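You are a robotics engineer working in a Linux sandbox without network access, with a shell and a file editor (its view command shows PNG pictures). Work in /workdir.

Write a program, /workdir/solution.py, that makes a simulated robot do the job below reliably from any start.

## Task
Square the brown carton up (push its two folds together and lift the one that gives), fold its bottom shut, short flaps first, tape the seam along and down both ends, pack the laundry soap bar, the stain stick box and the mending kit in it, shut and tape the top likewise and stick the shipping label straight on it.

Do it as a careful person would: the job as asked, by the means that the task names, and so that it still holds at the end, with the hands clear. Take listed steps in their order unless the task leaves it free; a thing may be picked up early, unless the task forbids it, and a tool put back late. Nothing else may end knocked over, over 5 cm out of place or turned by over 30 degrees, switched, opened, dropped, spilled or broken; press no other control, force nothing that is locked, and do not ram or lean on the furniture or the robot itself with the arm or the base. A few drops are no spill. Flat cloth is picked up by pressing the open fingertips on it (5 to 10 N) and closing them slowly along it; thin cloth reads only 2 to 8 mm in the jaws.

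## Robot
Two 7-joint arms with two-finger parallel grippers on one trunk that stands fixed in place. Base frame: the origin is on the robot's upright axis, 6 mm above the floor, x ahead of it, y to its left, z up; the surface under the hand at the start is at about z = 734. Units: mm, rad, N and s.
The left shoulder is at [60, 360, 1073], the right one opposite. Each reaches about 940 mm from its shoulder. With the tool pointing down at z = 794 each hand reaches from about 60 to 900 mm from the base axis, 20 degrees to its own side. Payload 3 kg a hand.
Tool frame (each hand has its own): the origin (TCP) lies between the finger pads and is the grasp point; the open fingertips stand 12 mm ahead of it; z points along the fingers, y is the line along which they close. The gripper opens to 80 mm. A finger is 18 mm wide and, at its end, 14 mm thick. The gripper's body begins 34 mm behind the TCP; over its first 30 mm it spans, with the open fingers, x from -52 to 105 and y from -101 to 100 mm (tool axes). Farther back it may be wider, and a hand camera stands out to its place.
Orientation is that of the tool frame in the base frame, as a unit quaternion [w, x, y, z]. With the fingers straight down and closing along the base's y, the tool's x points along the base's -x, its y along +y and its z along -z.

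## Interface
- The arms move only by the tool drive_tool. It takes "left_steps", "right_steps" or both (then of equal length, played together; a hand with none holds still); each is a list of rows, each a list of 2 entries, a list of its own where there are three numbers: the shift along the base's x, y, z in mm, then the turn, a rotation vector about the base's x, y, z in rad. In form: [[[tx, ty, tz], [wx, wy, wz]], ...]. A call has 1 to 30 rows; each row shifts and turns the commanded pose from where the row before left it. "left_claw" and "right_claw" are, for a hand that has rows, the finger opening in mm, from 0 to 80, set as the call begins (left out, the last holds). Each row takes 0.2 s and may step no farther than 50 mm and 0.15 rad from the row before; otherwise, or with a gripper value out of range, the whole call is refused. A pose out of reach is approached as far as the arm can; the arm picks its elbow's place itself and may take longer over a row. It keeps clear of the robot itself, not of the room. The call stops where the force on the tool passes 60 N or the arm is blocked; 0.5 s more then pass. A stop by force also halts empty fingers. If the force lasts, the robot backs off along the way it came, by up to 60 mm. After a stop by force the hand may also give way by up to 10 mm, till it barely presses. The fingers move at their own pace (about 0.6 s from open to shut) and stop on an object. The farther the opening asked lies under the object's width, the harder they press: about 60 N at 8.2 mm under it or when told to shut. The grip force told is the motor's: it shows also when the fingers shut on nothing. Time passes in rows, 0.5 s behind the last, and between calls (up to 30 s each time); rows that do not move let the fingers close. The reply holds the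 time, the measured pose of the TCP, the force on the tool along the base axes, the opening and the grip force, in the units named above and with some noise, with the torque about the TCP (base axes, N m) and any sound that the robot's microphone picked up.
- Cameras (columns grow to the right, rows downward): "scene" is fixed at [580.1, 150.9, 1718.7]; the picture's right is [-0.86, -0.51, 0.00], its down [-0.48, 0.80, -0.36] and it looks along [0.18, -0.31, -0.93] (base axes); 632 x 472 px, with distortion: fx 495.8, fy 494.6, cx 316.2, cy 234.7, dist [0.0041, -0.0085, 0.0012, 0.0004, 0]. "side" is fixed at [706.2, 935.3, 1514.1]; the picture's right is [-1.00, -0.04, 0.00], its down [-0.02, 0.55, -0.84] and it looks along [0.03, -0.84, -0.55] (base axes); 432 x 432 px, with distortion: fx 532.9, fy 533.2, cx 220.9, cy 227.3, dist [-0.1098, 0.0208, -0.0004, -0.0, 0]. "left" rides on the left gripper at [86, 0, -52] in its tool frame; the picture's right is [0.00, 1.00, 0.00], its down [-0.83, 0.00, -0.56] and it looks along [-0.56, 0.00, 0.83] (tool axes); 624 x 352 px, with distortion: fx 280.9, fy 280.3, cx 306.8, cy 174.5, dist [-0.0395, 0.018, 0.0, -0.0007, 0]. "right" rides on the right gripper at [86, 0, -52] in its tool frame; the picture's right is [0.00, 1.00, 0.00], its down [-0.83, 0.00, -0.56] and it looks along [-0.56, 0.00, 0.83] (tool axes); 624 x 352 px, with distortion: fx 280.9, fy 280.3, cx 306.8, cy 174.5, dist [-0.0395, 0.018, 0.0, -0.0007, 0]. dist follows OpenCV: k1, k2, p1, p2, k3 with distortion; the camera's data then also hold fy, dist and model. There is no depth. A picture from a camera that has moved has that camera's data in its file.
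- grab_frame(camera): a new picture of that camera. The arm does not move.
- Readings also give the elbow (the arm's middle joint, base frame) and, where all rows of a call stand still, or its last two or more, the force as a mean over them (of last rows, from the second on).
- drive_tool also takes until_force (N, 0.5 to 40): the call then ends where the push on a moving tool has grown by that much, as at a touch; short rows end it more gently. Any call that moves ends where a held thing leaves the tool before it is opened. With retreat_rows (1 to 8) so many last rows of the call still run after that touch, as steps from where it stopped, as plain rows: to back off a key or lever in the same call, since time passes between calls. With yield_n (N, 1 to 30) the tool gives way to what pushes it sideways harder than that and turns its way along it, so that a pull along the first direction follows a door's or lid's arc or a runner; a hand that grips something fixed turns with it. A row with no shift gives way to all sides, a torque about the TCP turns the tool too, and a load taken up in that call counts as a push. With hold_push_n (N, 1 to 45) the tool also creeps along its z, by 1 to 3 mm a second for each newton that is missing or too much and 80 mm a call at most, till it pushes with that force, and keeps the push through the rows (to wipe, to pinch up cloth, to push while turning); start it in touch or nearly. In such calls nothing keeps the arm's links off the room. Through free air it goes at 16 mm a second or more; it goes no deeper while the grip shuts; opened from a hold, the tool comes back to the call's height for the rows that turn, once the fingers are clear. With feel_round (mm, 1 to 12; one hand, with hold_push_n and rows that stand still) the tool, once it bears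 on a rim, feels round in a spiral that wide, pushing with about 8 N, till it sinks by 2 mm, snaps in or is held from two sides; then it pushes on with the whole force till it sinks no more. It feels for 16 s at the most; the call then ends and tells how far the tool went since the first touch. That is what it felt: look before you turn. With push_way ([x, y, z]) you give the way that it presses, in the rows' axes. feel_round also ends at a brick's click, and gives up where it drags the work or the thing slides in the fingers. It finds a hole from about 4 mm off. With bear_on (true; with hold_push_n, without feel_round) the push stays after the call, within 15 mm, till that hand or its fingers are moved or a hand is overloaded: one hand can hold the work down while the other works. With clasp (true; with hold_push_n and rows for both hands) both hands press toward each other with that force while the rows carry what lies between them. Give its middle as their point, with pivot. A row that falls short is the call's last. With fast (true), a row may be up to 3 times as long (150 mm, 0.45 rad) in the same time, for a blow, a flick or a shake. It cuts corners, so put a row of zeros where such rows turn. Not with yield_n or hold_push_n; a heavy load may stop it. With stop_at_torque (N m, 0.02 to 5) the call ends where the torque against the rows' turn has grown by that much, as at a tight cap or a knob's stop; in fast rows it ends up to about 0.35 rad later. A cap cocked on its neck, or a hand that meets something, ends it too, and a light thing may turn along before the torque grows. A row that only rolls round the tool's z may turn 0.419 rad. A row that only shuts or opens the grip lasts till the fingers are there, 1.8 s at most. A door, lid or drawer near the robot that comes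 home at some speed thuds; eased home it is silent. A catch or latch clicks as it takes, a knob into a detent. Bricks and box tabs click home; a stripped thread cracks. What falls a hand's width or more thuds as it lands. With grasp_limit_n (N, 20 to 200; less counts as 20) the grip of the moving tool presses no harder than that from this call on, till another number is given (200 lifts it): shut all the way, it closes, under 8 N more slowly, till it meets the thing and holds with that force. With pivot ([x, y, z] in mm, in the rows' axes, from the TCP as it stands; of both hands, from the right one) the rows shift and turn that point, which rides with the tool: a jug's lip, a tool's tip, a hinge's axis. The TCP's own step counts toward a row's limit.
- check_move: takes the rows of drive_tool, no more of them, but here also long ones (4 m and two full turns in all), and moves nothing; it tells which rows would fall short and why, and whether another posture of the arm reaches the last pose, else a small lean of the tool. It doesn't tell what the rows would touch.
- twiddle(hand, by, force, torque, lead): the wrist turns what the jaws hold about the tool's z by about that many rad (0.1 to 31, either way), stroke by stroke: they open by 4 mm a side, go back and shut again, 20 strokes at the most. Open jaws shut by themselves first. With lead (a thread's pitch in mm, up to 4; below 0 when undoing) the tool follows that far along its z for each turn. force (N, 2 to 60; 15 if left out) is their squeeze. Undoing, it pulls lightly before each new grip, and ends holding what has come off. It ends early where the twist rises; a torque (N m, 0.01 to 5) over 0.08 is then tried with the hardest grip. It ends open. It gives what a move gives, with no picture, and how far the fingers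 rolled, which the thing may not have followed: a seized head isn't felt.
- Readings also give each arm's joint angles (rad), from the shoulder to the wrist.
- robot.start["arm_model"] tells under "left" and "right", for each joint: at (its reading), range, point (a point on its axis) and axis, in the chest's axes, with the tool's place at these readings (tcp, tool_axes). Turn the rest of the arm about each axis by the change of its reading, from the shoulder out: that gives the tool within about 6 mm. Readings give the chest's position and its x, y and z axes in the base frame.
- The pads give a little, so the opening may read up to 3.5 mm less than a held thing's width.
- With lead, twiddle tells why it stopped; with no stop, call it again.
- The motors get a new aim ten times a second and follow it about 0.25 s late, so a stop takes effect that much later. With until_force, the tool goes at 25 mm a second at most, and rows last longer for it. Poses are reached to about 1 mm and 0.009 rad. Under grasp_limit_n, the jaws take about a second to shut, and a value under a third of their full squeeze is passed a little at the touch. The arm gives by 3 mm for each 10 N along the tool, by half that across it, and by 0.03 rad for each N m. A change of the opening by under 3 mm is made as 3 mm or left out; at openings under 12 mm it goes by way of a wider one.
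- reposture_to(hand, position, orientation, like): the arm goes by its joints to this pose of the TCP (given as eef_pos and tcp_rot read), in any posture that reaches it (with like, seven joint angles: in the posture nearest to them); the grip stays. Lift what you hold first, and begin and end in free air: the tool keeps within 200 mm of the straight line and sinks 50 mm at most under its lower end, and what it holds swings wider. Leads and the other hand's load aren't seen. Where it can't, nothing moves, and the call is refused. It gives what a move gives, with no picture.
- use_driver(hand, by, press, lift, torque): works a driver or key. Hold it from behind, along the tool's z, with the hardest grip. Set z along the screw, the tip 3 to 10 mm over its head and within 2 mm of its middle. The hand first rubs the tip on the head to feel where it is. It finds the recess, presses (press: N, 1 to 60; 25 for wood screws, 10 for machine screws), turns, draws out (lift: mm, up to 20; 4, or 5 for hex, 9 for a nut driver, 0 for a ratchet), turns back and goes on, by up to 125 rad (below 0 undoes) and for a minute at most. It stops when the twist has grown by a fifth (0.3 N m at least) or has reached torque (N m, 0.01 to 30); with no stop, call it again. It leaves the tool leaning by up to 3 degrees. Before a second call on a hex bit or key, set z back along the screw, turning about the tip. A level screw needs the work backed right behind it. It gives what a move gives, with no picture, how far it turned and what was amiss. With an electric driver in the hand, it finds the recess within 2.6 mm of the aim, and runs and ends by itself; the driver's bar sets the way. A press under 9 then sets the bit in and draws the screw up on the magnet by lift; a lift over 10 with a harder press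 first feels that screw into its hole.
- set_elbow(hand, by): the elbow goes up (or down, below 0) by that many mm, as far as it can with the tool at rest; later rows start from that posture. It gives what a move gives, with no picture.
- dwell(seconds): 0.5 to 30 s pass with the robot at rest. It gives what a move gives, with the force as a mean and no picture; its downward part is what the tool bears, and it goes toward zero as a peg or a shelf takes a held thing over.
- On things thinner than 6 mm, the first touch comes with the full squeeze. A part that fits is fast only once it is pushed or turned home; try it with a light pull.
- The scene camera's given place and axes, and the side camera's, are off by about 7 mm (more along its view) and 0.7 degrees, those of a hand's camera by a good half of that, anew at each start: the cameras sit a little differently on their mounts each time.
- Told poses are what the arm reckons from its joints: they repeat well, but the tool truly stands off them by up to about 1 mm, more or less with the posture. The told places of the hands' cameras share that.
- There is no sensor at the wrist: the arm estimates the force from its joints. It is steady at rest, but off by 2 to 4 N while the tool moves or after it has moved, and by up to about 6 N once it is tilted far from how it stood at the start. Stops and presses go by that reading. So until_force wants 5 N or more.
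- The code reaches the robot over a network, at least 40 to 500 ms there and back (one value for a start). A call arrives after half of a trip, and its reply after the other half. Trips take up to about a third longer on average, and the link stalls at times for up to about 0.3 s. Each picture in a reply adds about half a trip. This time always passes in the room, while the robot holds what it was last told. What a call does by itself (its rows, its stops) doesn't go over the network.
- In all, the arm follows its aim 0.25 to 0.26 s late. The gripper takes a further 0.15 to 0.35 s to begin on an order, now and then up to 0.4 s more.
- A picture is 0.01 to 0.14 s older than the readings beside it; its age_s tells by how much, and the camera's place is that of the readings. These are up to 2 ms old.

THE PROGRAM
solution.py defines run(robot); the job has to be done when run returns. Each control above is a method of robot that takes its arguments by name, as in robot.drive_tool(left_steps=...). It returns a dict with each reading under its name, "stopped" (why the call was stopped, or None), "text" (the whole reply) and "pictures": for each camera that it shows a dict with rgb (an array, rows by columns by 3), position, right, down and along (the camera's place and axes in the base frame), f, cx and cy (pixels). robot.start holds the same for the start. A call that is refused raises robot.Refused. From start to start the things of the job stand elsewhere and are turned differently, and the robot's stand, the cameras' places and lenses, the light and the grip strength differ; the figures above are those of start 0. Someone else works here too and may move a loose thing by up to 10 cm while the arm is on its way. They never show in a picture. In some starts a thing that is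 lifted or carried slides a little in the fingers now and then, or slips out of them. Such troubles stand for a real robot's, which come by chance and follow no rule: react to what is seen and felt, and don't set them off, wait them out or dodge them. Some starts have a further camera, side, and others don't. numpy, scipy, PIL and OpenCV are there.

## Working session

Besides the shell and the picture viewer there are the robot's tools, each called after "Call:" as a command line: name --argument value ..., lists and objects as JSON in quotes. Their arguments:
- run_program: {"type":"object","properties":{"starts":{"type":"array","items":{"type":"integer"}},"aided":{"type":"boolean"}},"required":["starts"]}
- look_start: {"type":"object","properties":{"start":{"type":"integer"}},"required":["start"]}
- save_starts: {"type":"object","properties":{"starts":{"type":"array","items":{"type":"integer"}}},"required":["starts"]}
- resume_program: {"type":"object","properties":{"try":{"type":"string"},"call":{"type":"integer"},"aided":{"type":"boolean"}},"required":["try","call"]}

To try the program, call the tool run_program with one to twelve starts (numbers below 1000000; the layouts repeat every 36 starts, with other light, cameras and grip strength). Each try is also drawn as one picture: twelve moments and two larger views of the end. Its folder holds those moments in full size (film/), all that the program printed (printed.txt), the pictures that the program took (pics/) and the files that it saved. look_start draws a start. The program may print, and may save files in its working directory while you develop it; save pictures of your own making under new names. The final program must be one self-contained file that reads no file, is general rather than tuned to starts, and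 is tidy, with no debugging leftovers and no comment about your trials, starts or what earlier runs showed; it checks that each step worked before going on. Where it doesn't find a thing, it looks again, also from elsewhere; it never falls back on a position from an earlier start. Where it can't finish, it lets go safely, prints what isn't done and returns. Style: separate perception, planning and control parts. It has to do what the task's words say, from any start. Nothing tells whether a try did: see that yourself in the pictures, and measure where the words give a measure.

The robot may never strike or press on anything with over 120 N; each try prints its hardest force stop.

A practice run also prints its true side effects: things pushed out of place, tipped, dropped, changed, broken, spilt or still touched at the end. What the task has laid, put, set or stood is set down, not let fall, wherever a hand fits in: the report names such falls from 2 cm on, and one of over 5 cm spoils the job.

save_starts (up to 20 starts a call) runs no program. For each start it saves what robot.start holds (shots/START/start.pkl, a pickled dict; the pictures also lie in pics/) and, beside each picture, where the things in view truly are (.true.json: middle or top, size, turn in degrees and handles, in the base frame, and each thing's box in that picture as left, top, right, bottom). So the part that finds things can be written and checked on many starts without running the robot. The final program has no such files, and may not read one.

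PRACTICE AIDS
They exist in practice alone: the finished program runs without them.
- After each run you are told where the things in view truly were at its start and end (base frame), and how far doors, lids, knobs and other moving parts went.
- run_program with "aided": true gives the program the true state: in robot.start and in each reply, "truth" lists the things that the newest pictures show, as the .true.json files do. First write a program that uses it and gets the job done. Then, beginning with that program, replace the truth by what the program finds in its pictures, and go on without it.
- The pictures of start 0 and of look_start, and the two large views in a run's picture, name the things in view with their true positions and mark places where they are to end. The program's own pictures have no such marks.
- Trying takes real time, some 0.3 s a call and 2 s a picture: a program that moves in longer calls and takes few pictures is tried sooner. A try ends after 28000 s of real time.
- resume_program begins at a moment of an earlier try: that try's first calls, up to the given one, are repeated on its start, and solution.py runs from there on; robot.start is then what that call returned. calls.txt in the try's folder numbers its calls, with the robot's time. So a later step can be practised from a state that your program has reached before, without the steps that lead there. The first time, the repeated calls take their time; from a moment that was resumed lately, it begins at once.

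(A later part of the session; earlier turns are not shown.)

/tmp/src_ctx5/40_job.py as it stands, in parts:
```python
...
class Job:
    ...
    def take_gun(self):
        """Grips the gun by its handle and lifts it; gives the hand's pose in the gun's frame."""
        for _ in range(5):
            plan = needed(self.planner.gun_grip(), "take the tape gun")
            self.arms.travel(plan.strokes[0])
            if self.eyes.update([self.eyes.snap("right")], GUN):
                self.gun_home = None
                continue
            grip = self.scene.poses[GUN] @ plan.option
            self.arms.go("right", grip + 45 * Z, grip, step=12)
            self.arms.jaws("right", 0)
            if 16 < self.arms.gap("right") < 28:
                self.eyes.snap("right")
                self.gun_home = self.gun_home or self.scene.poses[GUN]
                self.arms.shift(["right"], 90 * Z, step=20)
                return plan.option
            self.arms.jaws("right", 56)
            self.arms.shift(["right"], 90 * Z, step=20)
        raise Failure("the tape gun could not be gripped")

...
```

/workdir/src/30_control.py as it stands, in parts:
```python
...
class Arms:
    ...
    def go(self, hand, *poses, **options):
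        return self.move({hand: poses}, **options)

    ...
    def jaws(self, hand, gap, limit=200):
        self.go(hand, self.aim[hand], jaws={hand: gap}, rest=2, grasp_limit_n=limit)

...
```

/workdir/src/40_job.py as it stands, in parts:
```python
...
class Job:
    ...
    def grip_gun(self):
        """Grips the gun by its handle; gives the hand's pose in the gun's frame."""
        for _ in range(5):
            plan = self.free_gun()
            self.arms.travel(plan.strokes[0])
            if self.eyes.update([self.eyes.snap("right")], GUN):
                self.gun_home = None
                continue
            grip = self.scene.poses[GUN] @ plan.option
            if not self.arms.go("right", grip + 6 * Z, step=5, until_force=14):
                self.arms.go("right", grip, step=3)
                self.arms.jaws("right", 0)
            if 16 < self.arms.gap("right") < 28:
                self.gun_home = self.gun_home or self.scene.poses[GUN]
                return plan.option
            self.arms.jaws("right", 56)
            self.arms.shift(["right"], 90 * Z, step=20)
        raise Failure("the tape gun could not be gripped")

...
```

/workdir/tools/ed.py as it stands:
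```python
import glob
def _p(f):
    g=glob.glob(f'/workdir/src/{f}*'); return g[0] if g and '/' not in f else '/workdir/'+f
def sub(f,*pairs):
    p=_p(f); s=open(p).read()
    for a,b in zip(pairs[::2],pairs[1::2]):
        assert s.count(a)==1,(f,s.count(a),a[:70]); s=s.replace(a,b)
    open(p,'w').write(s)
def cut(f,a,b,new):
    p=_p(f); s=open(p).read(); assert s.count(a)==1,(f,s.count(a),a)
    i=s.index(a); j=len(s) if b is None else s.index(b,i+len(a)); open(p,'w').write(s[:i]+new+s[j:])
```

Call:
resume_program --try "128_start2094" --call 129 --aided true

```text
start 2094: the program ran to its end; ended at 761 s after 138 calls; force stops 0; side effects: none; picture: runs/135_start2094/film.png
truly, at the start (base frame, mm): brown carton middle [725.0, -70.0, 745.0], turned -94.0 degrees; laundry soap bar middle [719.0, 110.0, 760.0], turned 167.0 degrees; brown carton inside top [680.0, -67.0, 831.0], turned -94.0 degrees; stain stick box middle [627.0, 218.0, 761.0], turned -135.0 degrees; mending kit middle [769.0, 202.0, 757.0], turned -94.0 degrees; shipping label middle [873.0, 175.0, 818.0], turned -94.0 degrees; brown carton back bottom flap middle [619.0, -233.0, 754.0], turned to 0.0 degrees (shut 90.0, open 0.0); brown carton back wall middle [712.0, -240.0, 754.0], turned to 178.0 degrees (shut 90.0, open 0.0); brown carton right bottom flap middle [620.0, -268.0, 748.0], turned to -0.0 degrees (shut 90.0, open 0.0); brown carton right wall middle [710.0, -275.0, 748.0], turned to 2.0 degrees (shut 90.0, open 0.0); brown carton front bottom flap middle [631.0, -64.0, 745.0], turned to 0.0 degrees (shut 90.0, open 0.0); brown carton left bottom flap middle [637.0, -29.0, 751.0], turned to 0.0 degrees (shut 90.0, open 0.0); brown carton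 left wall middle [727.0, -35.0, 751.0], turned to 2.0 degrees (shut 90.0, open 0.0); brown carton back top flap middle [806.0, -246.0, 754.0], turned to 0.0 degrees (shut 90.0, open 0.0); brown carton right top flap middle [799.0, -281.0, 748.0], turned to -0.0 degrees (shut 90.0, open 0.0); brown carton front top flap middle [818.0, -77.0, 745.0], turned to 0.0 degrees (shut 90.0, open 0.0)
truly, at the end (base frame, mm): brown carton middle [666.0, -143.0, 879.0], turned -10.0 degrees; laundry soap bar middle [719.0, 110.0, 760.0], turned 167.0 degrees; brown carton inside top [682.0, -58.0, 924.0], turned -10.0 degrees; stain stick box middle [627.0, 218.0, 761.0], turned -135.0 degrees; mending kit middle [769.0, 202.0, 757.0], turned -94.0 degrees; shipping label middle [873.0, 175.0, 818.0], turned -94.0 degrees; brown carton right bottom flap middle [763.0, -71.0, 926.0], turned to 90.4 degrees (shut 90.0, open 0.0); brown carton right wall middle [805.0, -80.0, 879.0], turned to 87.8 degrees (shut 90.0, open 0.0); brown carton back bottom flap middle [696.0, -16.0, 930.0], turned to 90.2 degrees (shut 90.0, open 0.0); brown carton front bottom flap middle [674.0, -100.0, 930.0], turned to 90.2 degrees (shut 90.0, open 0.0); brown carton back wall middle [704.0, 27.0, 879.0], turned to 92.2 degrees (shut 90.0, open 0.0); brown carton left bottom flap middle [607.0, -45.0, 925.0], turned to 90.8 degrees (shut 90.0, open 0.0); brown carton right top flap middle [805.0, -80.0, 789.0], turned to 0.0 degrees (shut 90.0, open 0.0); brown carton back top flap middle [704.0, 26.0, 785.0], turned to 0.3 degrees (shut 90.0, open 0.0); brown carton front top flap middle [666.0, -142.0, 785.0], turned to 1.0 degrees (shut 90.0, open 0.0); brown carton left wall middle [565.0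, -36.0, 879.0], turned to 87.8 degrees (shut 90.0, open 0.0)
truly, parts that move: brown carton back bottom flap turns from 90 (shut) to 0 (open) degrees: 0 at the start, 0 to 90.3 on the way, 90.2 at the end; brown carton back wall turns from 90 (shut) to 0 (open) degrees: 178 at the start, 92.2 to 178 on the way, 92.2 at the end; brown carton right bottom flap turns from 90 (shut) to 0 (open) degrees: -0 at the start, -0 to 90.4 on the way, 90.4 at the end; brown carton right wall turns from 90 (shut) to 0 (open) degrees: 2 at the start, 2 to 87.8 on the way, 87.8 at the end; brown carton front bottom flap turns from 90 (shut) to 0 (open) degrees: 0 at the start, 0 to 90.3 on the way, 90.2 at the end; brown carton left bottom flap turns from 90 (shut) to 0 (open) degrees: 0 at the start, 0 to 90.8 on the way, 90.8 at the end; brown carton left wall turns from 90 (shut) to 0 (open) degrees: 2 at the start, 2 to 87.8 on the way, 87.8 at the end; brown carton back top flap turns from 90 (shut) to 0 (open) degrees: 0 at the start, -0.7 to 0.6 on the way, 0.3 at the end
ALL DONE sim 760s real 403s
```

```bash
cd /workdir && grep -av "_cross\|travel\|PIC\|roll\|swing_elbow\|press<" runs/135_start2094/log.txt | sed 's/ q[-0-9.,]*//g' | cut -c1-130 | head -50
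```

```text
=== STEP 5 tape the bottom call 129 real 0s cpu 0s
[130] 393s jaws<seek  |r 733,-344,1017 F0,-1,-2 g20.0
     find_fallen tape gun -> 937.5,-342.0,-74.5 
     find_fallen tape gun -> 936.9,-342.1,-75.1 3s
     gun_flipping -> None 
     dragging_gun -> (729.1,-462.1,-75.1 12) 6s
[142] 430s drag<lay_flat  |r 893,-395,810 F-2,-2,2 g6.0
[151] 448s drag<lay_flat  |r 765,-470,794 F-0,-1,-1 g6.0
[152] 453s drag<lay_flat  |r 687,-515,794 F1,-1,-1 g6.0
[153] 455s drag<lay_flat  |r 687,-515,864 F1,-1,-1 g6.0
     find_fallen tape gun -> 874.5,-367.0,-61.2 
     find_fallen tape gun -> 874.8,-367.9,-60.7 4s
     gun_flipping -> None 
     dragging_gun -> (718.9,-457.9,-60.7 12) 
[165] 487s drag<lay_flat  |r 888,-386,815 F-2,-2,6 g14.0
[172] 503s drag<lay_flat  |r 764,-456,815 F4,5,21 g13.2
[173] 505s drag<lay_flat  |r 737,-473,815 F3,3,22 g13.6
[174] 506s drag<lay_flat  |r 732,-475,870 F-0,-0,-1 g13.6
     find_fallen tape gun -> 727.0,-451.7,-60.2 
     find_fallen tape gun -> 729.6,-450.3,-63.0 3s
     gun_flipping -> (720.0,-560.0,0.0 1 0) 
[187] 542s flip_gun<lay_flat  |r 682,-320,774 F0,-1,-1 g56.0
[188] 545s jaws<flip_gun  |r 682,-320,774 F0,-1,-1 g23.2/17.7
[189] 551s flip_gun<lay_flat  |r 761,-473,1095 F1,1,-5 g22.0/16.8
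[193] 568s flip_gun<lay_flat  |r 650,-578,932 F-1,-2,0 g22.0/18.5
[194] 572s flip_gun<lay_flat  |r 584,-578,776 F0,-0,-1 g22.0/18.2
[195] 575s jaws<flip_gun  |r 584,-578,776 F0,0,-1 g56.0
[196] 577s flip_gun<lay_flat  |r 584,-578,845 F1,0,-0 g56.0
     find_fallen tape gun -> 730.6,-561.2,0.4 
     find_fallen tape gun -> 731.3,-561.3,0.5 3s
     fit_standing -> (683.7,-58.3,-11.8 0.42 [53.63 53.8 ]) 
[216] 620s hold_flaps_shut<tape  |l 598,-42,957 F-0,0,10 g79.2
[217] 622s hold_flaps_shut<tape  |l 598,-44,945 F-2,2,28 g78.4
     track tape gun -> 729.4,-560.4,0.4 
[221] 632s grip_gun<tape  |r 691,-578,773 F0,-0,-1 g56.0
[222] 634s jaws<grip_gun  |r 691,-578,773 F0,-1,0 g22.0/45.0
[223] 636s run_tape<tape  |r 691,-578,862 F1,-0,-5 g22.0/45.4
[236] 674s run_tape<tape  |l 679,19,969 F-0,1,-1 g80.0
[237] 677s run_tape<tape  |l 679,19,945 F-4,2,22 g80.0
[251] 726s set_down<put_gun  |r 691,-580,785 F0,-1,-5 g22.0/45.0
[252] 728s set_down<put_gun  |r 691,-580,773 F-0,-0,-2 g22.0/44.4
[253] 730s jaws<set_down  |r 692,-580,772 F1,-0,-0 g56.0
[254] 731s set_down<put_gun  |r 691,-580,862 F-1,-1,-2 g56.0
[255] 733s tape<_t  |l 679,20,1025 F-1,1,-4 g80.0
     fit_standing -> (684.5,-58.7,-11.5 0.25 []) 
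     tape_cover -> (1.00 1.00 1.00) 
```

```bash
cd /workdir; grep -n "def table_touch" -A7 src/25_plan.py; cat > /tmp/e.py <<'E'
from ed import *
sub('40_job','''            self.arms.go("right", grip + 45 * Z, grip, step=12)
            self.arms.jaws("right", 0)
            if 16''','''            if not self.arms.go("right", grip + 6 * Z, step=5, until_force=14):
                self.arms.go("right", grip, step=3)
                self.arms.jaws("right", 0)
            if 16''')
E
./py /tmp/e.py; awk 'length>120' src/*.py; grep -n "def grip_gun" -A19 src/40_job.py; rm -rf bak/src_136; cp -r src bak/src_136; ./build final
```

```text
319:    def table_touch(self, is_bare):
320-        """Where a hand can feel the table's height."""
321-        spots = [pose for pose in self._places([0], (200, 400), 40)
322-                 if self.scene.overhang(pose, (70, 70)) < 0 and is_bare(pose(block((-25, 0, 25), (-25, 0, 25), [0])))]
323-        return self.choose(itertools.product(HANDS, spots), lambda o: [Stroke(o[0], [pressing(o[1].p, 0)], 14)],
324-                           self.scene.obstacles(), lambda o: self._distance(o[0], o[1].p) / 500, least=12)
325-
326-    def dragging_carton(self, shift):
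287:    def grip_gun(self):
288-        """Grips the gun by its handle; gives the hand's pose in the gun's frame."""
289-        for _ in range(5):
290-            plan = self.free_gun()
291-            self.arms.travel(plan.strokes[0])
292-            if self.eyes.update([self.eyes.snap("right")], GUN):
293-                self.gun_home = None
294-                continue
295-            grip = self.scene.poses[GUN] @ plan.option
296-            if not self.arms.go("right", grip + 6 * Z, step=5, until_force=14):
297-                self.arms.go("right", grip, step=3)
298-                self.arms.jaws("right", 0)
299-            if 16 < self.arms.gap("right") < 28:
300-                self.gun_home = self.gun_home or self.scene.poses[GUN]
301-                return plan.option
302-            self.arms.jaws("right", 56)
303-            self.arms.shift(["right"], 90 * Z, step=20)
304-        raise Failure("the tape gun could not be gripped")
305-
306-    def put_gun(self, place, hold):
```

Call:
run_program --starts '[2099,2100,2101,2102,2103,2104,2105,2106,2107,2108,2109,2110]' --aided false

```text
start 2099: the program ran to its end; ended at 1319 s after 517 calls; force stops 1, the hardest at 60 N; side effects: none; picture: runs/136_start2099/film.png
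truly, at the start (base frame, mm): brown carton middle [604.0, -43.0, 746.0], turned -86.0 degrees; laundry soap bar middle [576.0, 127.0, 761.0], turned -13.0 degrees; brown carton inside top [559.0, -46.0, 833.0], turned -86.0 degrees; stain stick box middle [504.0, 231.0, 762.0], turned 4.0 degrees; mending kit middle [605.0, 246.0, 758.0], turned 79.0 degrees; shipping label middle [716.0, 220.0, 819.0], turned -86.0 degrees; brown carton back wall middle [616.0, -212.0, 756.0], turned to 178.0 degrees (shut 90.0, open 0.0); brown carton back bottom flap middle [522.0, -219.0, 756.0], turned to 0.0 degrees (shut 90.0, open 0.0); brown carton back top flap middle [709.0, -206.0, 756.0], turned to 0.0 degrees (shut 90.0, open 0.0); brown carton left wall middle [601.0, -8.0, 753.0], turned to 2.0 degrees (shut 90.0, open 0.0); brown carton front bottom flap middle [510.0, -50.0, 746.0], turned to 0.0 degrees (shut 90.0, open 0.0); brown carton front top flap middle [697.0, -36.0, 746.0], turned to 0.0 degrees (shut 90.0, open 0.0); brown carton left bottom flap middle [512.0, -14.0, 753.0], turned to 0.0 degrees (shut 90.0, open 0.0); brown carton left top flap middle [691.0, -2.0, 753.0], turned to 0.0 degrees (shut 90.0, open 0.0); label feeder middle [742.0, 222.0, 782.0], turned -86.0 degrees; blue tape gun middle [658.0, -476.0, 773.0], turned 14.0 degrees
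truly, at the end (base frame, mm): brown carton middle [629.0, 126.0, 797.0], turned 0.0 degrees; laundry soap bar middle [655.0, 28.0, 767.0], turned -90.0 degrees; brown carton inside top [628.0, 39.0, 752.0], turned 0.0 degrees; stain stick box middle [608.0, 10.0, 768.0], turned -89.0 degrees; mending kit middle [638.0, 4.0, 799.0], turned 92.0 degrees; shipping label middle [626.0, 83.0, 849.0], turned -90.0 degrees; blue tape gun middle [659.0, -477.0, 773.0], turned 14.0 degrees
truly, parts that move: brown carton back wall turns from 90 (shut) to 0 (open) degrees: 178 at the start, 45 to 178 on the way, 92 at the end; brown carton back bottom flap turns from 90 (shut) to 0 (open) degrees: 0 at the start, 0 to 90.3 on the way, 90 at the end; brown carton back top flap turns from 90 (shut) to 0 (open) degrees: 0 at the start, -0.1 to 90.4 on the way, 90.2 at the end; brown carton left wall turns from 90 (shut) to 0 (open) degrees: 2 at the start, 2 to 135 on the way, 88 at the end; brown carton front bottom flap turns from 90 (shut) to 0 (open) degrees: 0 at the start, -0.1 to 90.4 on the way, 90 at the end; brown carton front top flap turns from 90 (shut) to 0 (open) degrees: 0 at the start, 0 to 90.4 on the way, 90.2 at the end; brown carton left bottom flap turns from 90 (shut) to 0 (open) degrees: 0 at the start, 0 to 151.6 on the way, 89.7 at the end; brown carton left top flap turns from 90 (shut) to 0 (open) degrees: 0 at the start, 0 to 145.9 on the way, 90 at the end

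start 2100: the program ran to its end; ended at 1376 s after 628 calls; force stops 1, the hardest at 60 N; side effects: none; picture: runs/136_start2100/film.png
truly, at the start (base frame, mm): brown carton middle [586.0, -161.0, 744.0], turned -88.0 degrees; laundry soap bar middle [570.0, 41.0, 759.0], turned 176.0 degrees; brown carton inside top [541.0, -163.0, 831.0], turned -88.0 degrees; stain stick box middle [598.0, 118.0, 760.0], turned 0.0 degrees; mending kit middle [676.0, 28.0, 756.0], turned -102.0 degrees; shipping label middle [822.0, 67.0, 817.0], turned -123.0 degrees; brown carton back bottom flap middle [499.0, -335.0, 754.0], turned to 0.0 degrees (shut 90.0, open 0.0); brown carton back wall middle [593.0, -331.0, 754.0], turned to 178.0 degrees (shut 90.0, open 0.0); brown carton front bottom flap middle [492.0, -165.0, 744.0], turned to 0.0 degrees (shut 90.0, open 0.0); brown carton left bottom flap middle [495.0, -130.0, 751.0], turned to 0.0 degrees (shut 90.0, open 0.0); brown carton back top flap middle [687.0, -327.0, 754.0], turned to 0.0 degrees (shut 90.0, open 0.0); brown carton left wall middle [585.0, -126.0, 751.0], turned to 2.0 degrees (shut 90.0, open 0.0); brown carton front top flap middle [680.0, -157.0, 744.0], turned to 0.0 degrees (shut 90.0, open 0.0); brown carton left top flap middle [674.0, -122.0, 751.0], turned to 0.0 degrees (shut 90.0, open 0.0); label feeder middle [844.0, 53.0, 780.0], turned -123.0 degrees; blue tape gun middle [740.0, -563.0, 771.0], turned -5.0 degrees
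truly, at the end (base frame, mm): brown carton middle [680.0, -190.0, 795.0], turned 171.0 degrees; laundry soap bar middle [668.0, -111.0, 765.0], turned 81.0 degrees; brown carton inside top [694.0, -105.0, 750.0], turned 171.0 degrees; stain stick box middle [714.0, -137.0, 766.0], turned 81.0 degrees; mending kit middle [682.0, -140.0, 797.0], turned 82.0 degrees; shipping label middle [819.0, 69.0, 817.0], turned -123.0 degrees
truly, parts that move: brown carton back bottom flap turns from 90 (shut) to 0 (open) degrees: 0 at the start, 0 to 90.4 on the way, 90 at the end; brown carton back wall turns from 90 (shut) to 0 (open) degrees: 178 at the start, 45 to 178 on the way, 91.9 at the end; brown carton front bottom flap turns from 90 (shut) to 0 (open) degrees: 0 at the start, -0.2 to 90.4 on the way, 90 at the end; brown carton left bottom flap turns from 90 (shut) to 0 (open) degrees: 0 at the start, 0 to 151.9 on the way, 89.7 at the end; brown carton back top flap turns from 90 (shut) to 0 (open) degrees: 0 at the start, -0.6 to 90.3 on the way, 90.3 at the end; brown carton left wall turns from 90 (shut) to 0 (open) degrees: 2 at the start, 2 to 135 on the way, 88.1 at the end; brown carton front top flap turns from 90 (shut) to 0 (open) degrees: 0 at the start, -0.2 to 90.4 on the way, 90.2 at the end; brown carton left top flap turns from 90 (shut) to 0 (open) degrees: 0 at the start, 0 to 152 on the way, 91.2 at the end
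Stopped: stopped in row 3 (left hand): the force on the tool passed its limit at 60 N (the readings are from after the stop); the commanded pose is now the measured one. Not done: stick the label on; put the tape gun back.

start 2101: the program ran to its end; ended at 1235 s after 566 calls; force stops 0; side effects: none; picture: runs/136_start2101/film.png
truly, at the start (base frame, mm): brown carton middle [670.0, -179.0, 741.0], turned -95.0 degrees; laundry soap bar middle [606.0, 27.0, 756.0], turned -5.0 degrees; brown carton inside top [625.0, -176.0, 828.0], turned -95.0 degrees; stain stick box middle [612.0, 106.0, 757.0], turned -5.0 degrees; mending kit middle [717.0, 93.0, 753.0], turned -95.0 degrees; shipping label middle [820.0, 65.0, 815.0], turned -95.0 degrees; brown carton back bottom flap middle [563.0, -341.0, 751.0], turned to 0.0 degrees (shut 90.0, open 0.0); brown carton front bottom flap middle [576.0, -172.0, 741.0], turned to 0.0 degrees (shut 90.0, open 0.0); brown carton left bottom flap middle [583.0, -137.0, 748.0], turned to 0.0 degrees (shut 90.0, open 0.0); brown carton right bottom flap middle [564.0, -376.0, 744.0], turned to -0.0 degrees (shut 90.0, open 0.0); brown carton back wall middle [656.0, -348.0, 751.0], turned to 178.0 degrees (shut 90.0, open 0.0); brown carton left wall middle [673.0, -144.0, 748.0], turned to 2.0 degrees (shut 90.0, open 0.0); brown carton right wall middle [653.0, -384.0, 744.0], turned to 2.0 degrees (shut 90.0, open 0.0); brown carton back top flap middle [750.0, -356.0, 751.0], turned to 0.0 degrees (shut 90.0, open 0.0); label feeder middle [846.0, 63.0, 777.0], turned -95.0 degrees; brown carton front top flap middle [763.0, -187.0, 741.0], turned to 0.0 degrees (shut 90.0, open 0.0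)
truly, at the end (base frame, mm): brown carton middle [713.0, -12.0, 792.0], turned -10.0 degrees; laundry soap bar middle [676.0, -102.0, 762.0], turned -100.0 degrees; brown carton inside top [698.0, -97.0, 747.0], turned -10.0 degrees; stain stick box middle [724.0, -130.0, 763.0], turned 83.0 degrees; mending kit middle [689.0, -132.0, 794.0], turned 81.0 degrees; shipping label middle [704.0, -53.0, 844.0], turned -101.0 degrees; blue tape gun middle [659.0, -616.0, 768.0], turned 6.0 degrees
truly, parts that move: brown carton back bottom flap turns from 90 (shut) to 0 (open) degrees: 0 at the start, -0.2 to 90.3 on the way, 90 at the end; brown carton front bottom flap turns from 90 (shut) to 0 (open) degrees: 0 at the start, -0.1 to 90.3 on the way, 90 at the end; brown carton left bottom flap turns from 90 (shut) to 0 (open) degrees: 0 at the start, 0 to 151.9 on the way, 89.7 at the end; brown carton right bottom flap turns from 90 (shut) to 0 (open) degrees: -0 at the start, -0 to 150.3 on the way, 89.7 at the end; brown carton back wall turns from 90 (shut) to 0 (open) degrees: 178 at the start, 45 to 178 on the way, 92.2 at the end; brown carton left wall turns from 90 (shut) to 0 (open) degrees: 2 at the start, 2 to 135 on the way, 87.8 at the end; brown carton right wall turns from 90 (shut) to 0 (open) degrees: 2 at the start, 2 to 135 on the way, 87.8 at the end; brown carton back top flap turns from 90 (shut) to 0 (open) degrees: 0 at the start, -0.4 to 90.3 on the way, 90.2 at the end

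start 2102: the program ran to its end; ended at 1197 s after 516 calls; force stops 0; side effects: none; picture: runs/136_start2102/film.png
truly, at the start (base frame, mm): brown carton middle [743.0, -250.0, 744.0], turned -90.0 degrees; laundry soap bar middle [557.0, -25.0, 759.0], turned -143.0 degrees; brown carton inside top [698.0, -250.0, 831.0], turned -90.0 degrees; stain stick box middle [537.0, 91.0, 760.0], turned 8.0 degrees; mending kit middle [669.0, 89.0, 756.0], turned -93.0 degrees; shipping label middle [778.0, -13.0, 817.0], turned -79.0 degrees; label feeder middle [804.0, -8.0, 780.0], turned -79.0 degrees; brown carton left bottom flap middle [653.0, -216.0, 751.0], turned to 0.0 degrees (shut 90.0, open 0.0); brown carton front bottom flap middle [649.0, -251.0, 744.0], turned to 0.0 degrees (shut 90.0, open 0.0); brown carton back bottom flap middle [650.0, -421.0, 754.0], turned to 0.0 degrees (shut 90.0, open 0.0); brown carton right bottom flap middle [655.0, -456.0, 747.0], turned to -0.0 degrees (shut 90.0, open 0.0); brown carton left wall middle [743.0, -215.0, 751.0], turned to 2.0 degrees (shut 90.0, open 0.0); brown carton back wall middle [744.0, -420.0, 754.0], turned to 178.0 degrees (shut 90.0, open 0.0)
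truly, at the end (base frame, mm): brown carton middle [715.0, -111.0, 795.0], turned -10.0 degrees; laundry soap bar middle [679.0, -202.0, 765.0], turned -99.0 degrees; brown carton inside top [700.0, -196.0, 750.0], turned -10.0 degrees; stain stick box middle [723.0, -230.0, 766.0], turned 81.0 degrees; mending kit middle [691.0, -231.0, 797.0], turned 82.0 degrees; shipping label middle [707.0, -155.0, 847.0], turned -99.0 degrees
truly, parts that move: brown carton left bottom flap turns from 90 (shut) to 0 (open) degrees: 0 at the start, 0 to 152.8 on the way, 89.7 at the end; brown carton front bottom flap turns from 90 (shut) to 0 (open) degrees: 0 at the start, -0.4 to 90.3 on the way, 90 at the end; brown carton back bottom flap turns from 90 (shut) to 0 (open) degrees: 0 at the start, -0.3 to 90.3 on the way, 90 at the end; brown carton right bottom flap turns from 90 (shut) to 0 (open) degrees: -0 at the start, -0 to 152.3 on the way, 89.7 at the end; brown carton left wall turns from 90 (shut) to 0 (open) degrees: 2 at the start, 2 to 135 on the way, 87.8 at the end; brown carton back wall turns from 90 (shut) to 0 (open) degrees: 178 at the start, 45 to 178 on the way, 92.2 at the end; brown carton right wall turns from 90 (shut) to 0 (open) degrees: 2 at the start, 2 to 135 on the way, 87.8 at the end; brown carton right top flap turns from 90 (shut) to 0 (open) degrees: -0 at the start, -0 to 149 on the way, 90 at the end

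start 2103: the program ran to its end; ended at 1344 s after 618 calls; force stops 0; side effects: none; picture: runs/136_start2103/film.png
truly, at the start (base frame, mm): brown carton middle [635.0, -206.0, 744.0], turned -88.0 degrees; laundry soap bar middle [648.0, -24.0, 759.0], turned -178.0 degrees; brown carton inside top [590.0, -208.0, 831.0], turned -88.0 degrees; stain stick box middle [609.0, 71.0, 760.0], turned -8.0 degrees; mending kit middle [758.0, 3.0, 756.0], turned -88.0 degrees; shipping label middle [888.0, 22.0, 818.0], turned -99.0 degrees; brown carton back bottom flap middle [547.0, -380.0, 754.0], turned to 0.0 degrees (shut 90.0, open 0.0); brown carton front bottom flap middle [541.0, -210.0, 744.0], turned to 0.0 degrees (shut 90.0, open 0.0); brown carton back wall middle [641.0, -376.0, 754.0], turned to 178.0 degrees (shut 90.0, open 0.0); brown carton left bottom flap middle [544.0, -175.0, 751.0], turned to 0.0 degrees (shut 90.0, open 0.0); brown carton left wall middle [634.0, -171.0, 751.0], turned to 2.0 degrees (shut 90.0, open 0.0); brown carton back top flap middle [735.0, -373.0, 754.0], turned to 0.0 degrees (shut 90.0, open 0.0); brown carton front top flap middle [729.0, -203.0, 744.0], turned to 0.0 degrees (shut 90.0, open 0.0); brown carton left top flap middle [723.0, -168.0, 751.0], turned to 0.0 degrees (shut 90.0, open 0.0); blue tape gun middle [707.0, -597.0, 771.0], turned 22.0 degrees
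truly, at the end (base frame, mm): brown carton middle [690.0, -177.0, 795.0], turned 170.0 degrees; laundry soap bar middle [677.0, -98.0, 765.0], turned -100.0 degrees; brown carton inside top [705.0, -91.0, 750.0], turned 170.0 degrees; stain stick box middle [721.0, -123.0, 766.0], turned 81.0 degrees; mending kit middle [689.0, -125.0, 797.0], turned 82.0 degrees; shipping label middle [708.0, -47.0, 847.0], turned -99.0 degrees
truly, parts that move: brown carton back bottom flap turns from 90 (shut) to 0 (open) degrees: 0 at the start, 0 to 90.3 on the way, 90 at the end; brown carton front bottom flap turns from 90 (shut) to 0 (open) degrees: 0 at the start, 0 to 90.3 on the way, 90 at the end; brown carton back wall turns from 90 (shut) to 0 (open) degrees: 178 at the start, 45 to 178 on the way, 92.2 at the end; brown carton left bottom flap turns from 90 (shut) to 0 (open) degrees: 0 at the start, 0 to 151 on the way, 89.7 at the end; brown carton left wall turns from 90 (shut) to 0 (open) degrees: 2 at the start, 2 to 135 on the way, 87.8 at the end; brown carton back top flap turns from 90 (shut) to 0 (open) degrees: 0 at the start, -0.2 to 90.3 on the way, 90.2 at the end; brown carton front top flap turns from 90 (shut) to 0 (open) degrees: 0 at the start, -1.2 to 90.3 on the way, 90.2 at the end; brown carton left top flap turns from 90 (shut) to 0 (open) degrees: 0 at the start, 0 to 147.9 on the way, 89.9 at the end

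start 2104: the program ran to its end; ended at 1709 s after 672 calls; force stops 0; side effects: none; picture: runs/136_start2104/film.png
truly, at the start (base frame, mm): brown carton middle [714.0, -145.0, 741.0], turned -78.0 degrees; laundry soap bar middle [643.0, 61.0, 756.0], turned 47.0 degrees; brown carton inside top [671.0, -154.0, 828.0], turned -78.0 degrees; stain stick box middle [641.0, 171.0, 757.0], turned 6.0 degrees; mending kit middle [746.0, 176.0, 753.0], turned -84.0 degrees; shipping label middle [852.0, 166.0, 815.0], turned -84.0 degrees; brown carton front bottom flap middle [623.0, -165.0, 741.0], turned to 0.0 degrees (shut 90.0, open 0.0); brown carton back bottom flap middle [659.0, -331.0, 751.0], turned to 0.0 degrees (shut 90.0, open 0.0); brown carton left bottom flap middle [619.0, -129.0, 748.0], turned to 0.0 degrees (shut 90.0, open 0.0); brown carton right bottom flap middle [670.0, -364.0, 744.0], turned to -0.0 degrees (shut 90.0, open 0.0); brown carton back wall middle [750.0, -311.0, 751.0], turned to 178.0 degrees (shut 90.0, open 0.0); brown carton left wall middle [707.0, -110.0, 748.0], turned to 2.0 degrees (shut 90.0, open 0.0); brown carton right wall middle [758.0, -345.0, 744.0], turned to 2.0 degrees (shut 90.0, open 0.0)
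truly, at the end (base frame, mm): brown carton middle [682.0, -154.0, 792.0], turned 170.0 degrees; laundry soap bar middle [670.0, -75.0, 762.0], turned 79.0 degrees; brown carton inside top [697.0, -69.0, 747.0], turned 170.0 degrees; stain stick box middle [712.0, -102.0, 763.0], turned 79.0 degrees; mending kit middle [683.0, -104.0, 795.0], turned 82.0 degrees; shipping label middle [698.0, -25.0, 844.0], turned -99.0 degrees
truly, parts that move: brown carton front bottom flap turns from 90 (shut) to 0 (open) degrees: 0 at the start, 0 to 90.4 on the way, 90 at the end; brown carton back bottom flap turns from 90 (shut) to 0 (open) degrees: 0 at the start, -0.2 to 90.3 on the way, 90 at the end; brown carton left bottom flap turns from 90 (shut) to 0 (open) degrees: 0 at the start, 0 to 153.2 on the way, 89.7 at the end; brown carton right bottom flap turns from 90 (shut) to 0 (open) degrees: -0 at the start, -0 to 150.5 on the way, 89.7 at the end; brown carton back wall turns from 90 (shut) to 0 (open) degrees: 178 at the start, 45 to 178 on the way, 92.1 at the end; brown carton left wall turns from 90 (shut) to 0 (open) degrees: 2 at the start, 2 to 135 on the way, 87.9 at the end; brown carton right wall turns from 90 (shut) to 0 (open) degrees: 2 at the start, 2 to 135 on the way, 87.9 at the end; brown carton left top flap turns from 90 (shut) to 0 (open) degrees: 0 at the start, 0 to 150.4 on the way, 90.5 at the end

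start 2105: the program ran to its end; ended at 1606 s after 716 calls; force stops 0; side effects: none; picture: runs/136_start2105/film.png
truly, at the start (base frame, mm): brown carton middle [715.0, -206.0, 750.0], turned -91.0 degrees; laundry soap bar middle [643.0, -35.0, 765.0], turned -176.0 degrees; brown carton inside top [671.0, -205.0, 837.0], turned -91.0 degrees; stain stick box middle [560.0, 68.0, 766.0], turned -13.0 degrees; mending kit middle [737.0, 10.0, 762.0], turned -88.0 degrees; shipping label middle [851.0, 14.0, 823.0], turned -72.0 degrees; brown carton back bottom flap middle [618.0, -374.0, 760.0], turned to 0.0 degrees (shut 90.0, open 0.0); brown carton front bottom flap middle [622.0, -204.0, 750.0], turned to 0.0 degrees (shut 90.0, open 0.0); brown carton right bottom flap middle [621.0, -409.0, 753.0], turned to -0.0 degrees (shut 90.0, open 0.0); brown carton left bottom flap middle [626.0, -169.0, 757.0], turned to 0.0 degrees (shut 90.0, open 0.0); brown carton back wall middle [711.0, -376.0, 760.0], turned to 178.0 degrees (shut 90.0, open 0.0); brown carton right wall middle [711.0, -411.0, 753.0], turned to 2.0 degrees (shut 90.0, open 0.0); label feeder middle [876.0, 22.0, 786.0], turned -72.0 degrees; brown carton left wall middle [716.0, -171.0, 757.0], turned to 2.0 degrees (shut 90.0, open 0.0)
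truly, at the end (base frame, mm): brown carton middle [568.0, -177.0, 800.0], turned 10.0 degrees; laundry soap bar middle [608.0, -247.0, 771.0], turned 102.0 degrees; brown carton inside top [583.0, -262.0, 756.0], turned 10.0 degrees; stain stick box middle [554.0, -236.0, 772.0], turned 102.0 degrees; mending kit middle [587.0, -225.0, 803.0], turned -78.0 degrees; shipping label middle [575.0, -217.0, 853.0], turned -79.0 degrees; brown carton left top flap middle [509.0, -274.0, 847.0], turned to 90.4 degrees (shut 90.0, open 0.0); brown carton left wall middle [467.0, -283.0, 800.0], turned to 87.8 degrees (shut 90.0, open 0.0); brown carton back top flap middle [597.0, -304.0, 851.0], turned to 90.2 degrees (shut 90.0, open 0.0); brown carton back wall middle [605.0, -346.0, 801.0], turned to 92.2 degrees (shut 90.0, open 0.0)
truly, parts that move: brown carton back bottom flap turns from 90 (shut) to 0 (open) degrees: 0 at the start, 0 to 90.3 on the way, 90 at the end; brown carton front bottom flap turns from 90 (shut) to 0 (open) degrees: 0 at the start, -0.3 to 90.3 on the way, 90 at the end; brown carton right bottom flap turns from 90 (shut) to 0 (open) degrees: -0 at the start, -0 to 152.2 on the way, 89.7 at the end; brown carton left bottom flap turns from 90 (shut) to 0 (open) degrees: 0 at the start, 0 to 150.5 on the way, 89.7 at the end; brown carton back wall turns from 90 (shut) to 0 (open) degrees: 178 at the start, 45 to 178 on the way, 92.2 at the end; brown carton right wall turns from 90 (shut) to 0 (open) degrees: 2 at the start, 2 to 135 on the way, 87.8 at the end; brown carton left wall turns from 90 (shut) to 0 (open) degrees: 2 at the start, 2 to 135 on the way, 87.8 at the end; brown carton back top flap turns from 90 (shut) to 0 (open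) degrees: 0 at the start, -0.4 to 90.3 on the way, 90.2 at the end

start 2106: the program ran to its end; ended at 1316 s after 550 calls; force stops 0; side effects: none; picture: runs/136_start2106/film.png
truly, at the start (base frame, mm): brown carton middle [677.0, -153.0, 742.0], turned -90.0 degrees; laundry soap bar middle [595.0, 46.0, 758.0], turned 0.0 degrees; brown carton inside top [632.0, -154.0, 829.0], turned -90.0 degrees; stain stick box middle [595.0, 126.0, 759.0], turned 0.0 degrees; mending kit middle [703.0, 74.0, 755.0], turned 86.0 degrees; shipping label middle [805.0, 102.0, 816.0], turned -90.0 degrees; brown carton back bottom flap middle [584.0, -324.0, 752.0], turned to 0.0 degrees (shut 90.0, open 0.0); label feeder middle [831.0, 103.0, 778.0], turned -90.0 degrees; brown carton front bottom flap middle [583.0, -154.0, 742.0], turned to 0.0 degrees (shut 90.0, open 0.0); brown carton left bottom flap middle [586.0, -119.0, 749.0], turned to 0.0 degrees (shut 90.0, open 0.0); brown carton back wall middle [678.0, -323.0, 752.0], turned to 178.0 degrees (shut 90.0, open 0.0); brown carton right bottom flap middle [588.0, -359.0, 745.0], turned to -0.0 degrees (shut 90.0, open 0.0); brown carton left wall middle [676.0, -118.0, 749.0], turned to 2.0 degrees (shut 90.0, open 0.0); brown carton right wall middle [678.0, -359.0, 745.0], turned to 2.0 degrees (shut 90.0, open 0.0); brown carton back top flap middle [772.0, -323.0, 752.0], turned to 0.0 degrees (shut 90.0, open 0.0); brown carton front top flap middle [770.0, -153.0, 742.0], turned to 0.0 degrees (shut 90.0, open 0.0)
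truly, at the end (base frame, mm): brown carton middle [681.0, -142.0, 793.0], turned 170.0 degrees; laundry soap bar middle [667.0, -62.0, 764.0], turned -100.0 degrees; brown carton inside top [696.0, -56.0, 749.0], turned 170.0 degrees; stain stick box middle [712.0, -87.0, 764.0], turned 82.0 degrees; mending kit middle [681.0, -90.0, 796.0], turned -98.0 degrees; shipping label middle [696.0, -11.0, 846.0], turned -99.0 degrees
truly, parts that move: brown carton back bottom flap turns from 90 (shut) to 0 (open) degrees: 0 at the start, -1.4 to 90.3 on the way, 90 at the end; brown carton front bottom flap turns from 90 (shut) to 0 (open) degrees: 0 at the start, -1.5 to 90.3 on the way, 90 at the end; brown carton left bottom flap turns from 90 (shut) to 0 (open) degrees: 0 at the start, 0 to 150.4 on the way, 89.7 at the end; brown carton back wall turns from 90 (shut) to 0 (open) degrees: 178 at the start, 45 to 178 on the way, 92.2 at the end; brown carton right bottom flap turns from 90 (shut) to 0 (open) degrees: -0 at the start, -0 to 153.8 on the way, 89.7 at the end; brown carton left wall turns from 90 (shut) to 0 (open) degrees: 2 at the start, 2 to 135 on the way, 87.8 at the end; brown carton right wall turns from 90 (shut) to 0 (open) degrees: 2 at the start, 2 to 135 on the way, 87.8 at the end; brown carton back top flap turns from 90 (shut) to 0 (open) degrees: 0 at the start, 0 to 90.3 on the way, 90.2 at the end

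start 2107: the program ran to its end; ended at 1298 s after 557 calls; force stops 0; side effects: none; picture: runs/136_start2107/film.png
truly, at the start (base frame, mm): brown carton middle [691.0, -92.0, 750.0], turned -96.0 degrees; laundry soap bar middle [641.0, 93.0, 766.0], turned -50.0 degrees; brown carton inside top [646.0, -88.0, 837.0], turned -96.0 degrees; stain stick box middle [641.0, 195.0, 767.0], turned -6.0 degrees; mending kit middle [745.0, 178.0, 763.0], turned -96.0 degrees; shipping label middle [847.0, 147.0, 824.0], turned -96.0 degrees; brown carton back bottom flap middle [579.0, -251.0, 760.0], turned to 0.0 degrees (shut 90.0, open 0.0); brown carton back wall middle [673.0, -261.0, 760.0], turned to 178.0 degrees (shut 90.0, open 0.0); brown carton right bottom flap middle [579.0, -287.0, 753.0], turned to -0.0 degrees (shut 90.0, open 0.0); brown carton right wall middle [669.0, -296.0, 753.0], turned to 2.0 degrees (shut 90.0, open 0.0); brown carton front bottom flap middle [597.0, -82.0, 750.0], turned to 0.0 degrees (shut 90.0, open 0.0); brown carton left bottom flap middle [605.0, -48.0, 757.0], turned to 0.0 degrees (shut 90.0, open 0.0); brown carton left wall middle [695.0, -58.0, 757.0], turned to 2.0 degrees (shut 90.0, open 0.0); brown carton back top flap middle [766.0, -271.0, 760.0], turned to 0.0 degrees (shut 90.0, open 0.0); brown carton right top flap middle [758.0, -306.0, 753.0], turned to -0.0 degrees (shut 90.0, open 0.0); brown carton front top flap middle [784.0, -103.0, 750.0], turned to 0.0 degrees (shut 90.0, open 0.0)
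truly, at the end (base frame, mm): brown carton middle [672.0, -137.0, 801.0], turned 170.0 degrees; laundry soap bar middle [665.0, -36.0, 771.0], turned 80.0 degrees; brown carton inside top [687.0, -52.0, 756.0], turned 170.0 degrees; stain stick box middle [714.0, -29.0, 772.0], turned 80.0 degrees; mending kit middle [688.0, -14.0, 804.0], turned 81.0 degrees; shipping label middle [690.0, -7.0, 854.0], turned -99.0 degrees; blue tape gun middle [672.0, -530.0, 778.0], turned 9.0 degrees
truly, parts that move: brown carton back bottom flap turns from 90 (shut) to 0 (open) degrees: 0 at the start, 0 to 90.4 on the way, 90 at the end; brown carton back wall turns from 90 (shut) to 0 (open) degrees: 178 at the start, 45 to 178 on the way, 91.1 at the end; brown carton right bottom flap turns from 90 (shut) to 0 (open) degrees: -0 at the start, -0 to 151.8 on the way, 89.7 at the end; brown carton right wall turns from 90 (shut) to 0 (open) degrees: 2 at the start, 2 to 135 on the way, 88.9 at the end; brown carton front bottom flap turns from 90 (shut) to 0 (open) degrees: 0 at the start, -0.3 to 90.4 on the way, 90 at the end; brown carton left bottom flap turns from 90 (shut) to 0 (open) degrees: 0 at the start, -0.1 to 151.1 on the way, 89.7 at the end; brown carton left wall turns from 90 (shut) to 0 (open) degrees: 2 at the start, 2 to 135 on the way, 88.9 at the end; brown carton back top flap turns from 90 (shut) to 0 (open) degrees: 0 at the start, -0.2 to 90.3 on the way, 90.3 at the end

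start 2108: the program ran to its end; ended at 1274 s after 564 calls; force stops 0; side effects: none; picture: runs/136_start2108/film.png
truly, at the start (base frame, mm): brown carton middle [647.0, -159.0, 747.0], turned -111.0 degrees; laundry soap bar middle [532.0, 41.0, 762.0], turned 91.0 degrees; brown carton inside top [605.0, -143.0, 834.0], turned -111.0 degrees; stain stick box middle [518.0, 137.0, 763.0], turned 0.0 degrees; mending kit middle [644.0, 127.0, 759.0], turned -11.0 degrees; shipping label middle [764.0, 94.0, 821.0], turned -108.0 degrees; brown carton back bottom flap middle [499.0, -285.0, 757.0], turned to 0.0 degrees (shut 90.0, open 0.0); brown carton back wall middle [587.0, -318.0, 757.0], turned to 178.0 degrees (shut 90.0, open 0.0); brown carton front bottom flap middle [559.0, -126.0, 747.0], turned to 0.0 degrees (shut 90.0, open 0.0); brown carton left bottom flap middle [575.0, -94.0, 754.0], turned to 0.0 degrees (shut 90.0, open 0.0); brown carton left wall middle [659.0, -126.0, 754.0], turned to 2.0 degrees (shut 90.0, open 0.0); brown carton back top flap middle [675.0, -351.0, 757.0], turned to 0.0 degrees (shut 90.0, open 0.0); brown carton front top flap middle [735.0, -192.0, 747.0], turned to 0.0 degrees (shut 90.0, open 0.0); brown carton left top flap middle [743.0, -158.0, 754.0], turned to 0.0 degrees (shut 90.0, open 0.0); label feeder middle [789.0, 86.0, 783.0], turned -108.0 degrees; blue tape gun middle [627.0, -590.0, 774.0], turned 28.0 degrees
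truly, at the end (base frame, mm): brown carton middle [678.0, 19.0, 798.0], turned -10.0 degrees; laundry soap bar middle [684.0, -86.0, 768.0], turned -100.0 degrees; brown carton inside top [662.0, -67.0, 753.0], turned -10.0 degrees; stain stick box middle [636.0, -91.0, 769.0], turned 80.0 degrees; shipping label middle [668.0, -22.0, 850.0], turned -99.0 degrees; blue tape gun middle [628.0, -590.0, 774.0], turned 27.0 degrees
truly, parts that move: brown carton back bottom flap turns from 90 (shut) to 0 (open) degrees: 0 at the start, -0.1 to 90.3 on the way, 90 at the end; brown carton back wall turns from 90 (shut) to 0 (open) degrees: 178 at the start, 45 to 178 on the way, 92.2 at the end; brown carton front bottom flap turns from 90 (shut) to 0 (open) degrees: 0 at the start, -0.2 to 90.3 on the way, 90 at the end; brown carton left bottom flap turns from 90 (shut) to 0 (open) degrees: 0 at the start, 0 to 153.7 on the way, 89.7 at the end; brown carton left wall turns from 90 (shut) to 0 (open) degrees: 2 at the start, 2 to 135 on the way, 87.8 at the end; brown carton back top flap turns from 90 (shut) to 0 (open) degrees: 0 at the start, -0.1 to 90.3 on the way, 90.2 at the end; brown carton front top flap turns from 90 (shut) to 0 (open) degrees: 0 at the start, -1.5 to 90.4 on the way, 90.2 at the end; brown carton left top flap turns from 90 (shut) to 0 (open) degrees: 0 at the start, 0 to 153.7 on the way, 92.1 at the end

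start 2109: the program ran to its end; ended at 1322 s after 578 calls; force stops 0; side effects: none; picture: runs/136_start2109/film.png
truly, at the start (base frame, mm): brown carton middle [631.0, -192.0, 745.0], turned -100.0 degrees; laundry soap bar middle [496.0, 2.0, 760.0], turned -180.0 degrees; brown carton inside top [587.0, -184.0, 832.0], turned -100.0 degrees; stain stick box middle [488.0, 77.0, 761.0], turned -10.0 degrees; mending kit middle [629.0, -2.0, 757.0], turned 115.0 degrees; shipping label middle [747.0, 76.0, 819.0], turned -80.0 degrees; brown carton back bottom flap middle [510.0, -344.0, 755.0], turned to 0.0 degrees (shut 90.0, open 0.0); brown carton back wall middle [603.0, -359.0, 755.0], turned to 178.0 degrees (shut 90.0, open 0.0); brown carton front bottom flap middle [538.0, -176.0, 745.0], turned to 0.0 degrees (shut 90.0, open 0.0); brown carton left bottom flap middle [548.0, -142.0, 752.0], turned to 0.0 degrees (shut 90.0, open 0.0); brown carton back top flap middle [695.0, -375.0, 755.0], turned to 0.0 degrees (shut 90.0, open 0.0); brown carton left wall middle [637.0, -157.0, 752.0], turned to 2.0 degrees (shut 90.0, open 0.0); label feeder middle [772.0, 80.0, 781.0], turned -80.0 degrees; brown carton right top flap middle [686.0, -409.0, 748.0], turned to -0.0 degrees (shut 90.0, open 0.0); brown carton front top flap middle [723.0, -207.0, 745.0], turned to 0.0 degrees (shut 90.0, open 0.0); brown carton left top flap middle [725.0, -172.0, 752.0], turned to 0.0 degrees (shut 90.0, open 0.0)
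truly, at the end (base frame, mm): brown carton middle [526.0, -103.0, 796.0], turned 20.0 degrees; laundry soap bar middle [576.0, -163.0, 766.0], turned 112.0 degrees; brown carton inside top [556.0, -185.0, 751.0], turned 20.0 degrees; stain stick box middle [523.0, -164.0, 767.0], turned -69.0 degrees; mending kit middle [552.0, -146.0, 798.0], turned -69.0 degrees; shipping label middle [542.0, -141.0, 848.0], turned -69.0 degrees; blue tape gun middle [670.0, -649.0, 772.0], turned 7.0 degrees
truly, parts that move: brown carton back bottom flap turns from 90 (shut) to 0 (open) degrees: 0 at the start, -0.2 to 90.3 on the way, 90 at the end; brown carton back wall turns from 90 (shut) to 0 (open) degrees: 178 at the start, 45 to 178 on the way, 92.2 at the end; brown carton front bottom flap turns from 90 (shut) to 0 (open) degrees: 0 at the start, -0.1 to 90.3 on the way, 90 at the end; brown carton left bottom flap turns from 90 (shut) to 0 (open) degrees: 0 at the start, 0 to 152.4 on the way, 89.7 at the end; brown carton back top flap turns from 90 (shut) to 0 (open) degrees: 0 at the start, -0.1 to 90.4 on the way, 90.2 at the end; brown carton left wall turns from 90 (shut) to 0 (open) degrees: 2 at the start, 2 to 135 on the way, 87.8 at the end; brown carton right top flap turns from 90 (shut) to 0 (open) degrees: -0 at the start, -0 to 156 on the way, 93.6 at the end; brown carton front top flap turns from 90 (shut) to 0 (open) degrees: 0 at the start, -0.3 to 90.4 on the way, 90.2 at the end

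start 2110: the program ran to its end; ended at 1670 s after 727 calls; force stops 1, the hardest at 60 N; side effects: none; picture: runs/136_start2110/film.png
truly, at the start (base frame, mm): brown carton middle [626.0, -76.0, 745.0], turned -76.0 degrees; laundry soap bar middle [471.0, 73.0, 760.0], turned -154.0 degrees; brown carton inside top [583.0, -87.0, 832.0], turned -76.0 degrees; stain stick box middle [473.0, 149.0, 761.0], turned 6.0 degrees; mending kit middle [603.0, 148.0, 757.0], turned -82.0 degrees; shipping label middle [714.0, 144.0, 819.0], turned -81.0 degrees; brown carton back wall middle [668.0, -241.0, 755.0], turned to 178.0 degrees (shut 90.0, open 0.0); brown carton back bottom flap middle [577.0, -264.0, 755.0], turned to 0.0 degrees (shut 90.0, open 0.0); brown carton back top flap middle [759.0, -217.0, 755.0], turned to 0.0 degrees (shut 90.0, open 0.0); brown carton front bottom flap middle [535.0, -99.0, 745.0], turned to 0.0 degrees (shut 90.0, open 0.0); brown carton left wall middle [617.0, -42.0, 752.0], turned to 2.0 degrees (shut 90.0, open 0.0); brown carton left bottom flap middle [530.0, -64.0, 752.0], turned to 0.0 degrees (shut 90.0, open 0.0); brown carton front top flap middle [717.0, -53.0, 745.0], turned to 0.0 degrees (shut 90.0, open 0.0); label feeder middle [740.0, 148.0, 781.0], turned -81.0 degrees; brown carton left top flap middle [704.0, -20.0, 752.0], turned to 0.0 degrees (shut 90.0, open 0.0); blue tape gun middle [746.0, -549.0, 772.0], turned -3.0 degrees
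truly, at the end (base frame, mm): brown carton middle [686.0, 31.0, 796.0], turned -10.0 degrees; laundry soap bar middle [692.0, -77.0, 766.0], turned -102.0 degrees; brown carton inside top [671.0, -54.0, 751.0], turned -10.0 degrees; stain stick box middle [643.0, -83.0, 767.0], turned 78.0 degrees; mending kit middle [663.0, -91.0, 799.0], turned 81.0 degrees; shipping label middle [680.0, -10.0, 848.0], turned -99.0 degrees
truly, parts that move: brown carton back wall turns from 90 (shut) to 0 (open) degrees: 178 at the start, 45 to 178 on the way, 92.1 at the end; brown carton back bottom flap turns from 90 (shut) to 0 (open) degrees: 0 at the start, -0.2 to 90.3 on the way, 90 at the end; brown carton back top flap turns from 90 (shut) to 0 (open) degrees: 0 at the start, -0.3 to 90.4 on the way, 90.2 at the end; brown carton front bottom flap turns from 90 (shut) to 0 (open) degrees: 0 at the start, -0.2 to 90.3 on the way, 90 at the end; brown carton left wall turns from 90 (shut) to 0 (open) degrees: 2 at the start, 2 to 135 on the way, 87.9 at the end; brown carton left bottom flap turns from 90 (shut) to 0 (open) degrees: 0 at the start, 0 to 153.6 on the way, 89.7 at the end; brown carton front top flap turns from 90 (shut) to 0 (open) degrees: 0 at the start, 0 to 90.3 on the way, 90.3 at the end; brown carton left top flap turns from 90 (shut) to 0 (open) degrees: 0 at the start, 0 to 154.1 on the way, 92.5 at the end
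```

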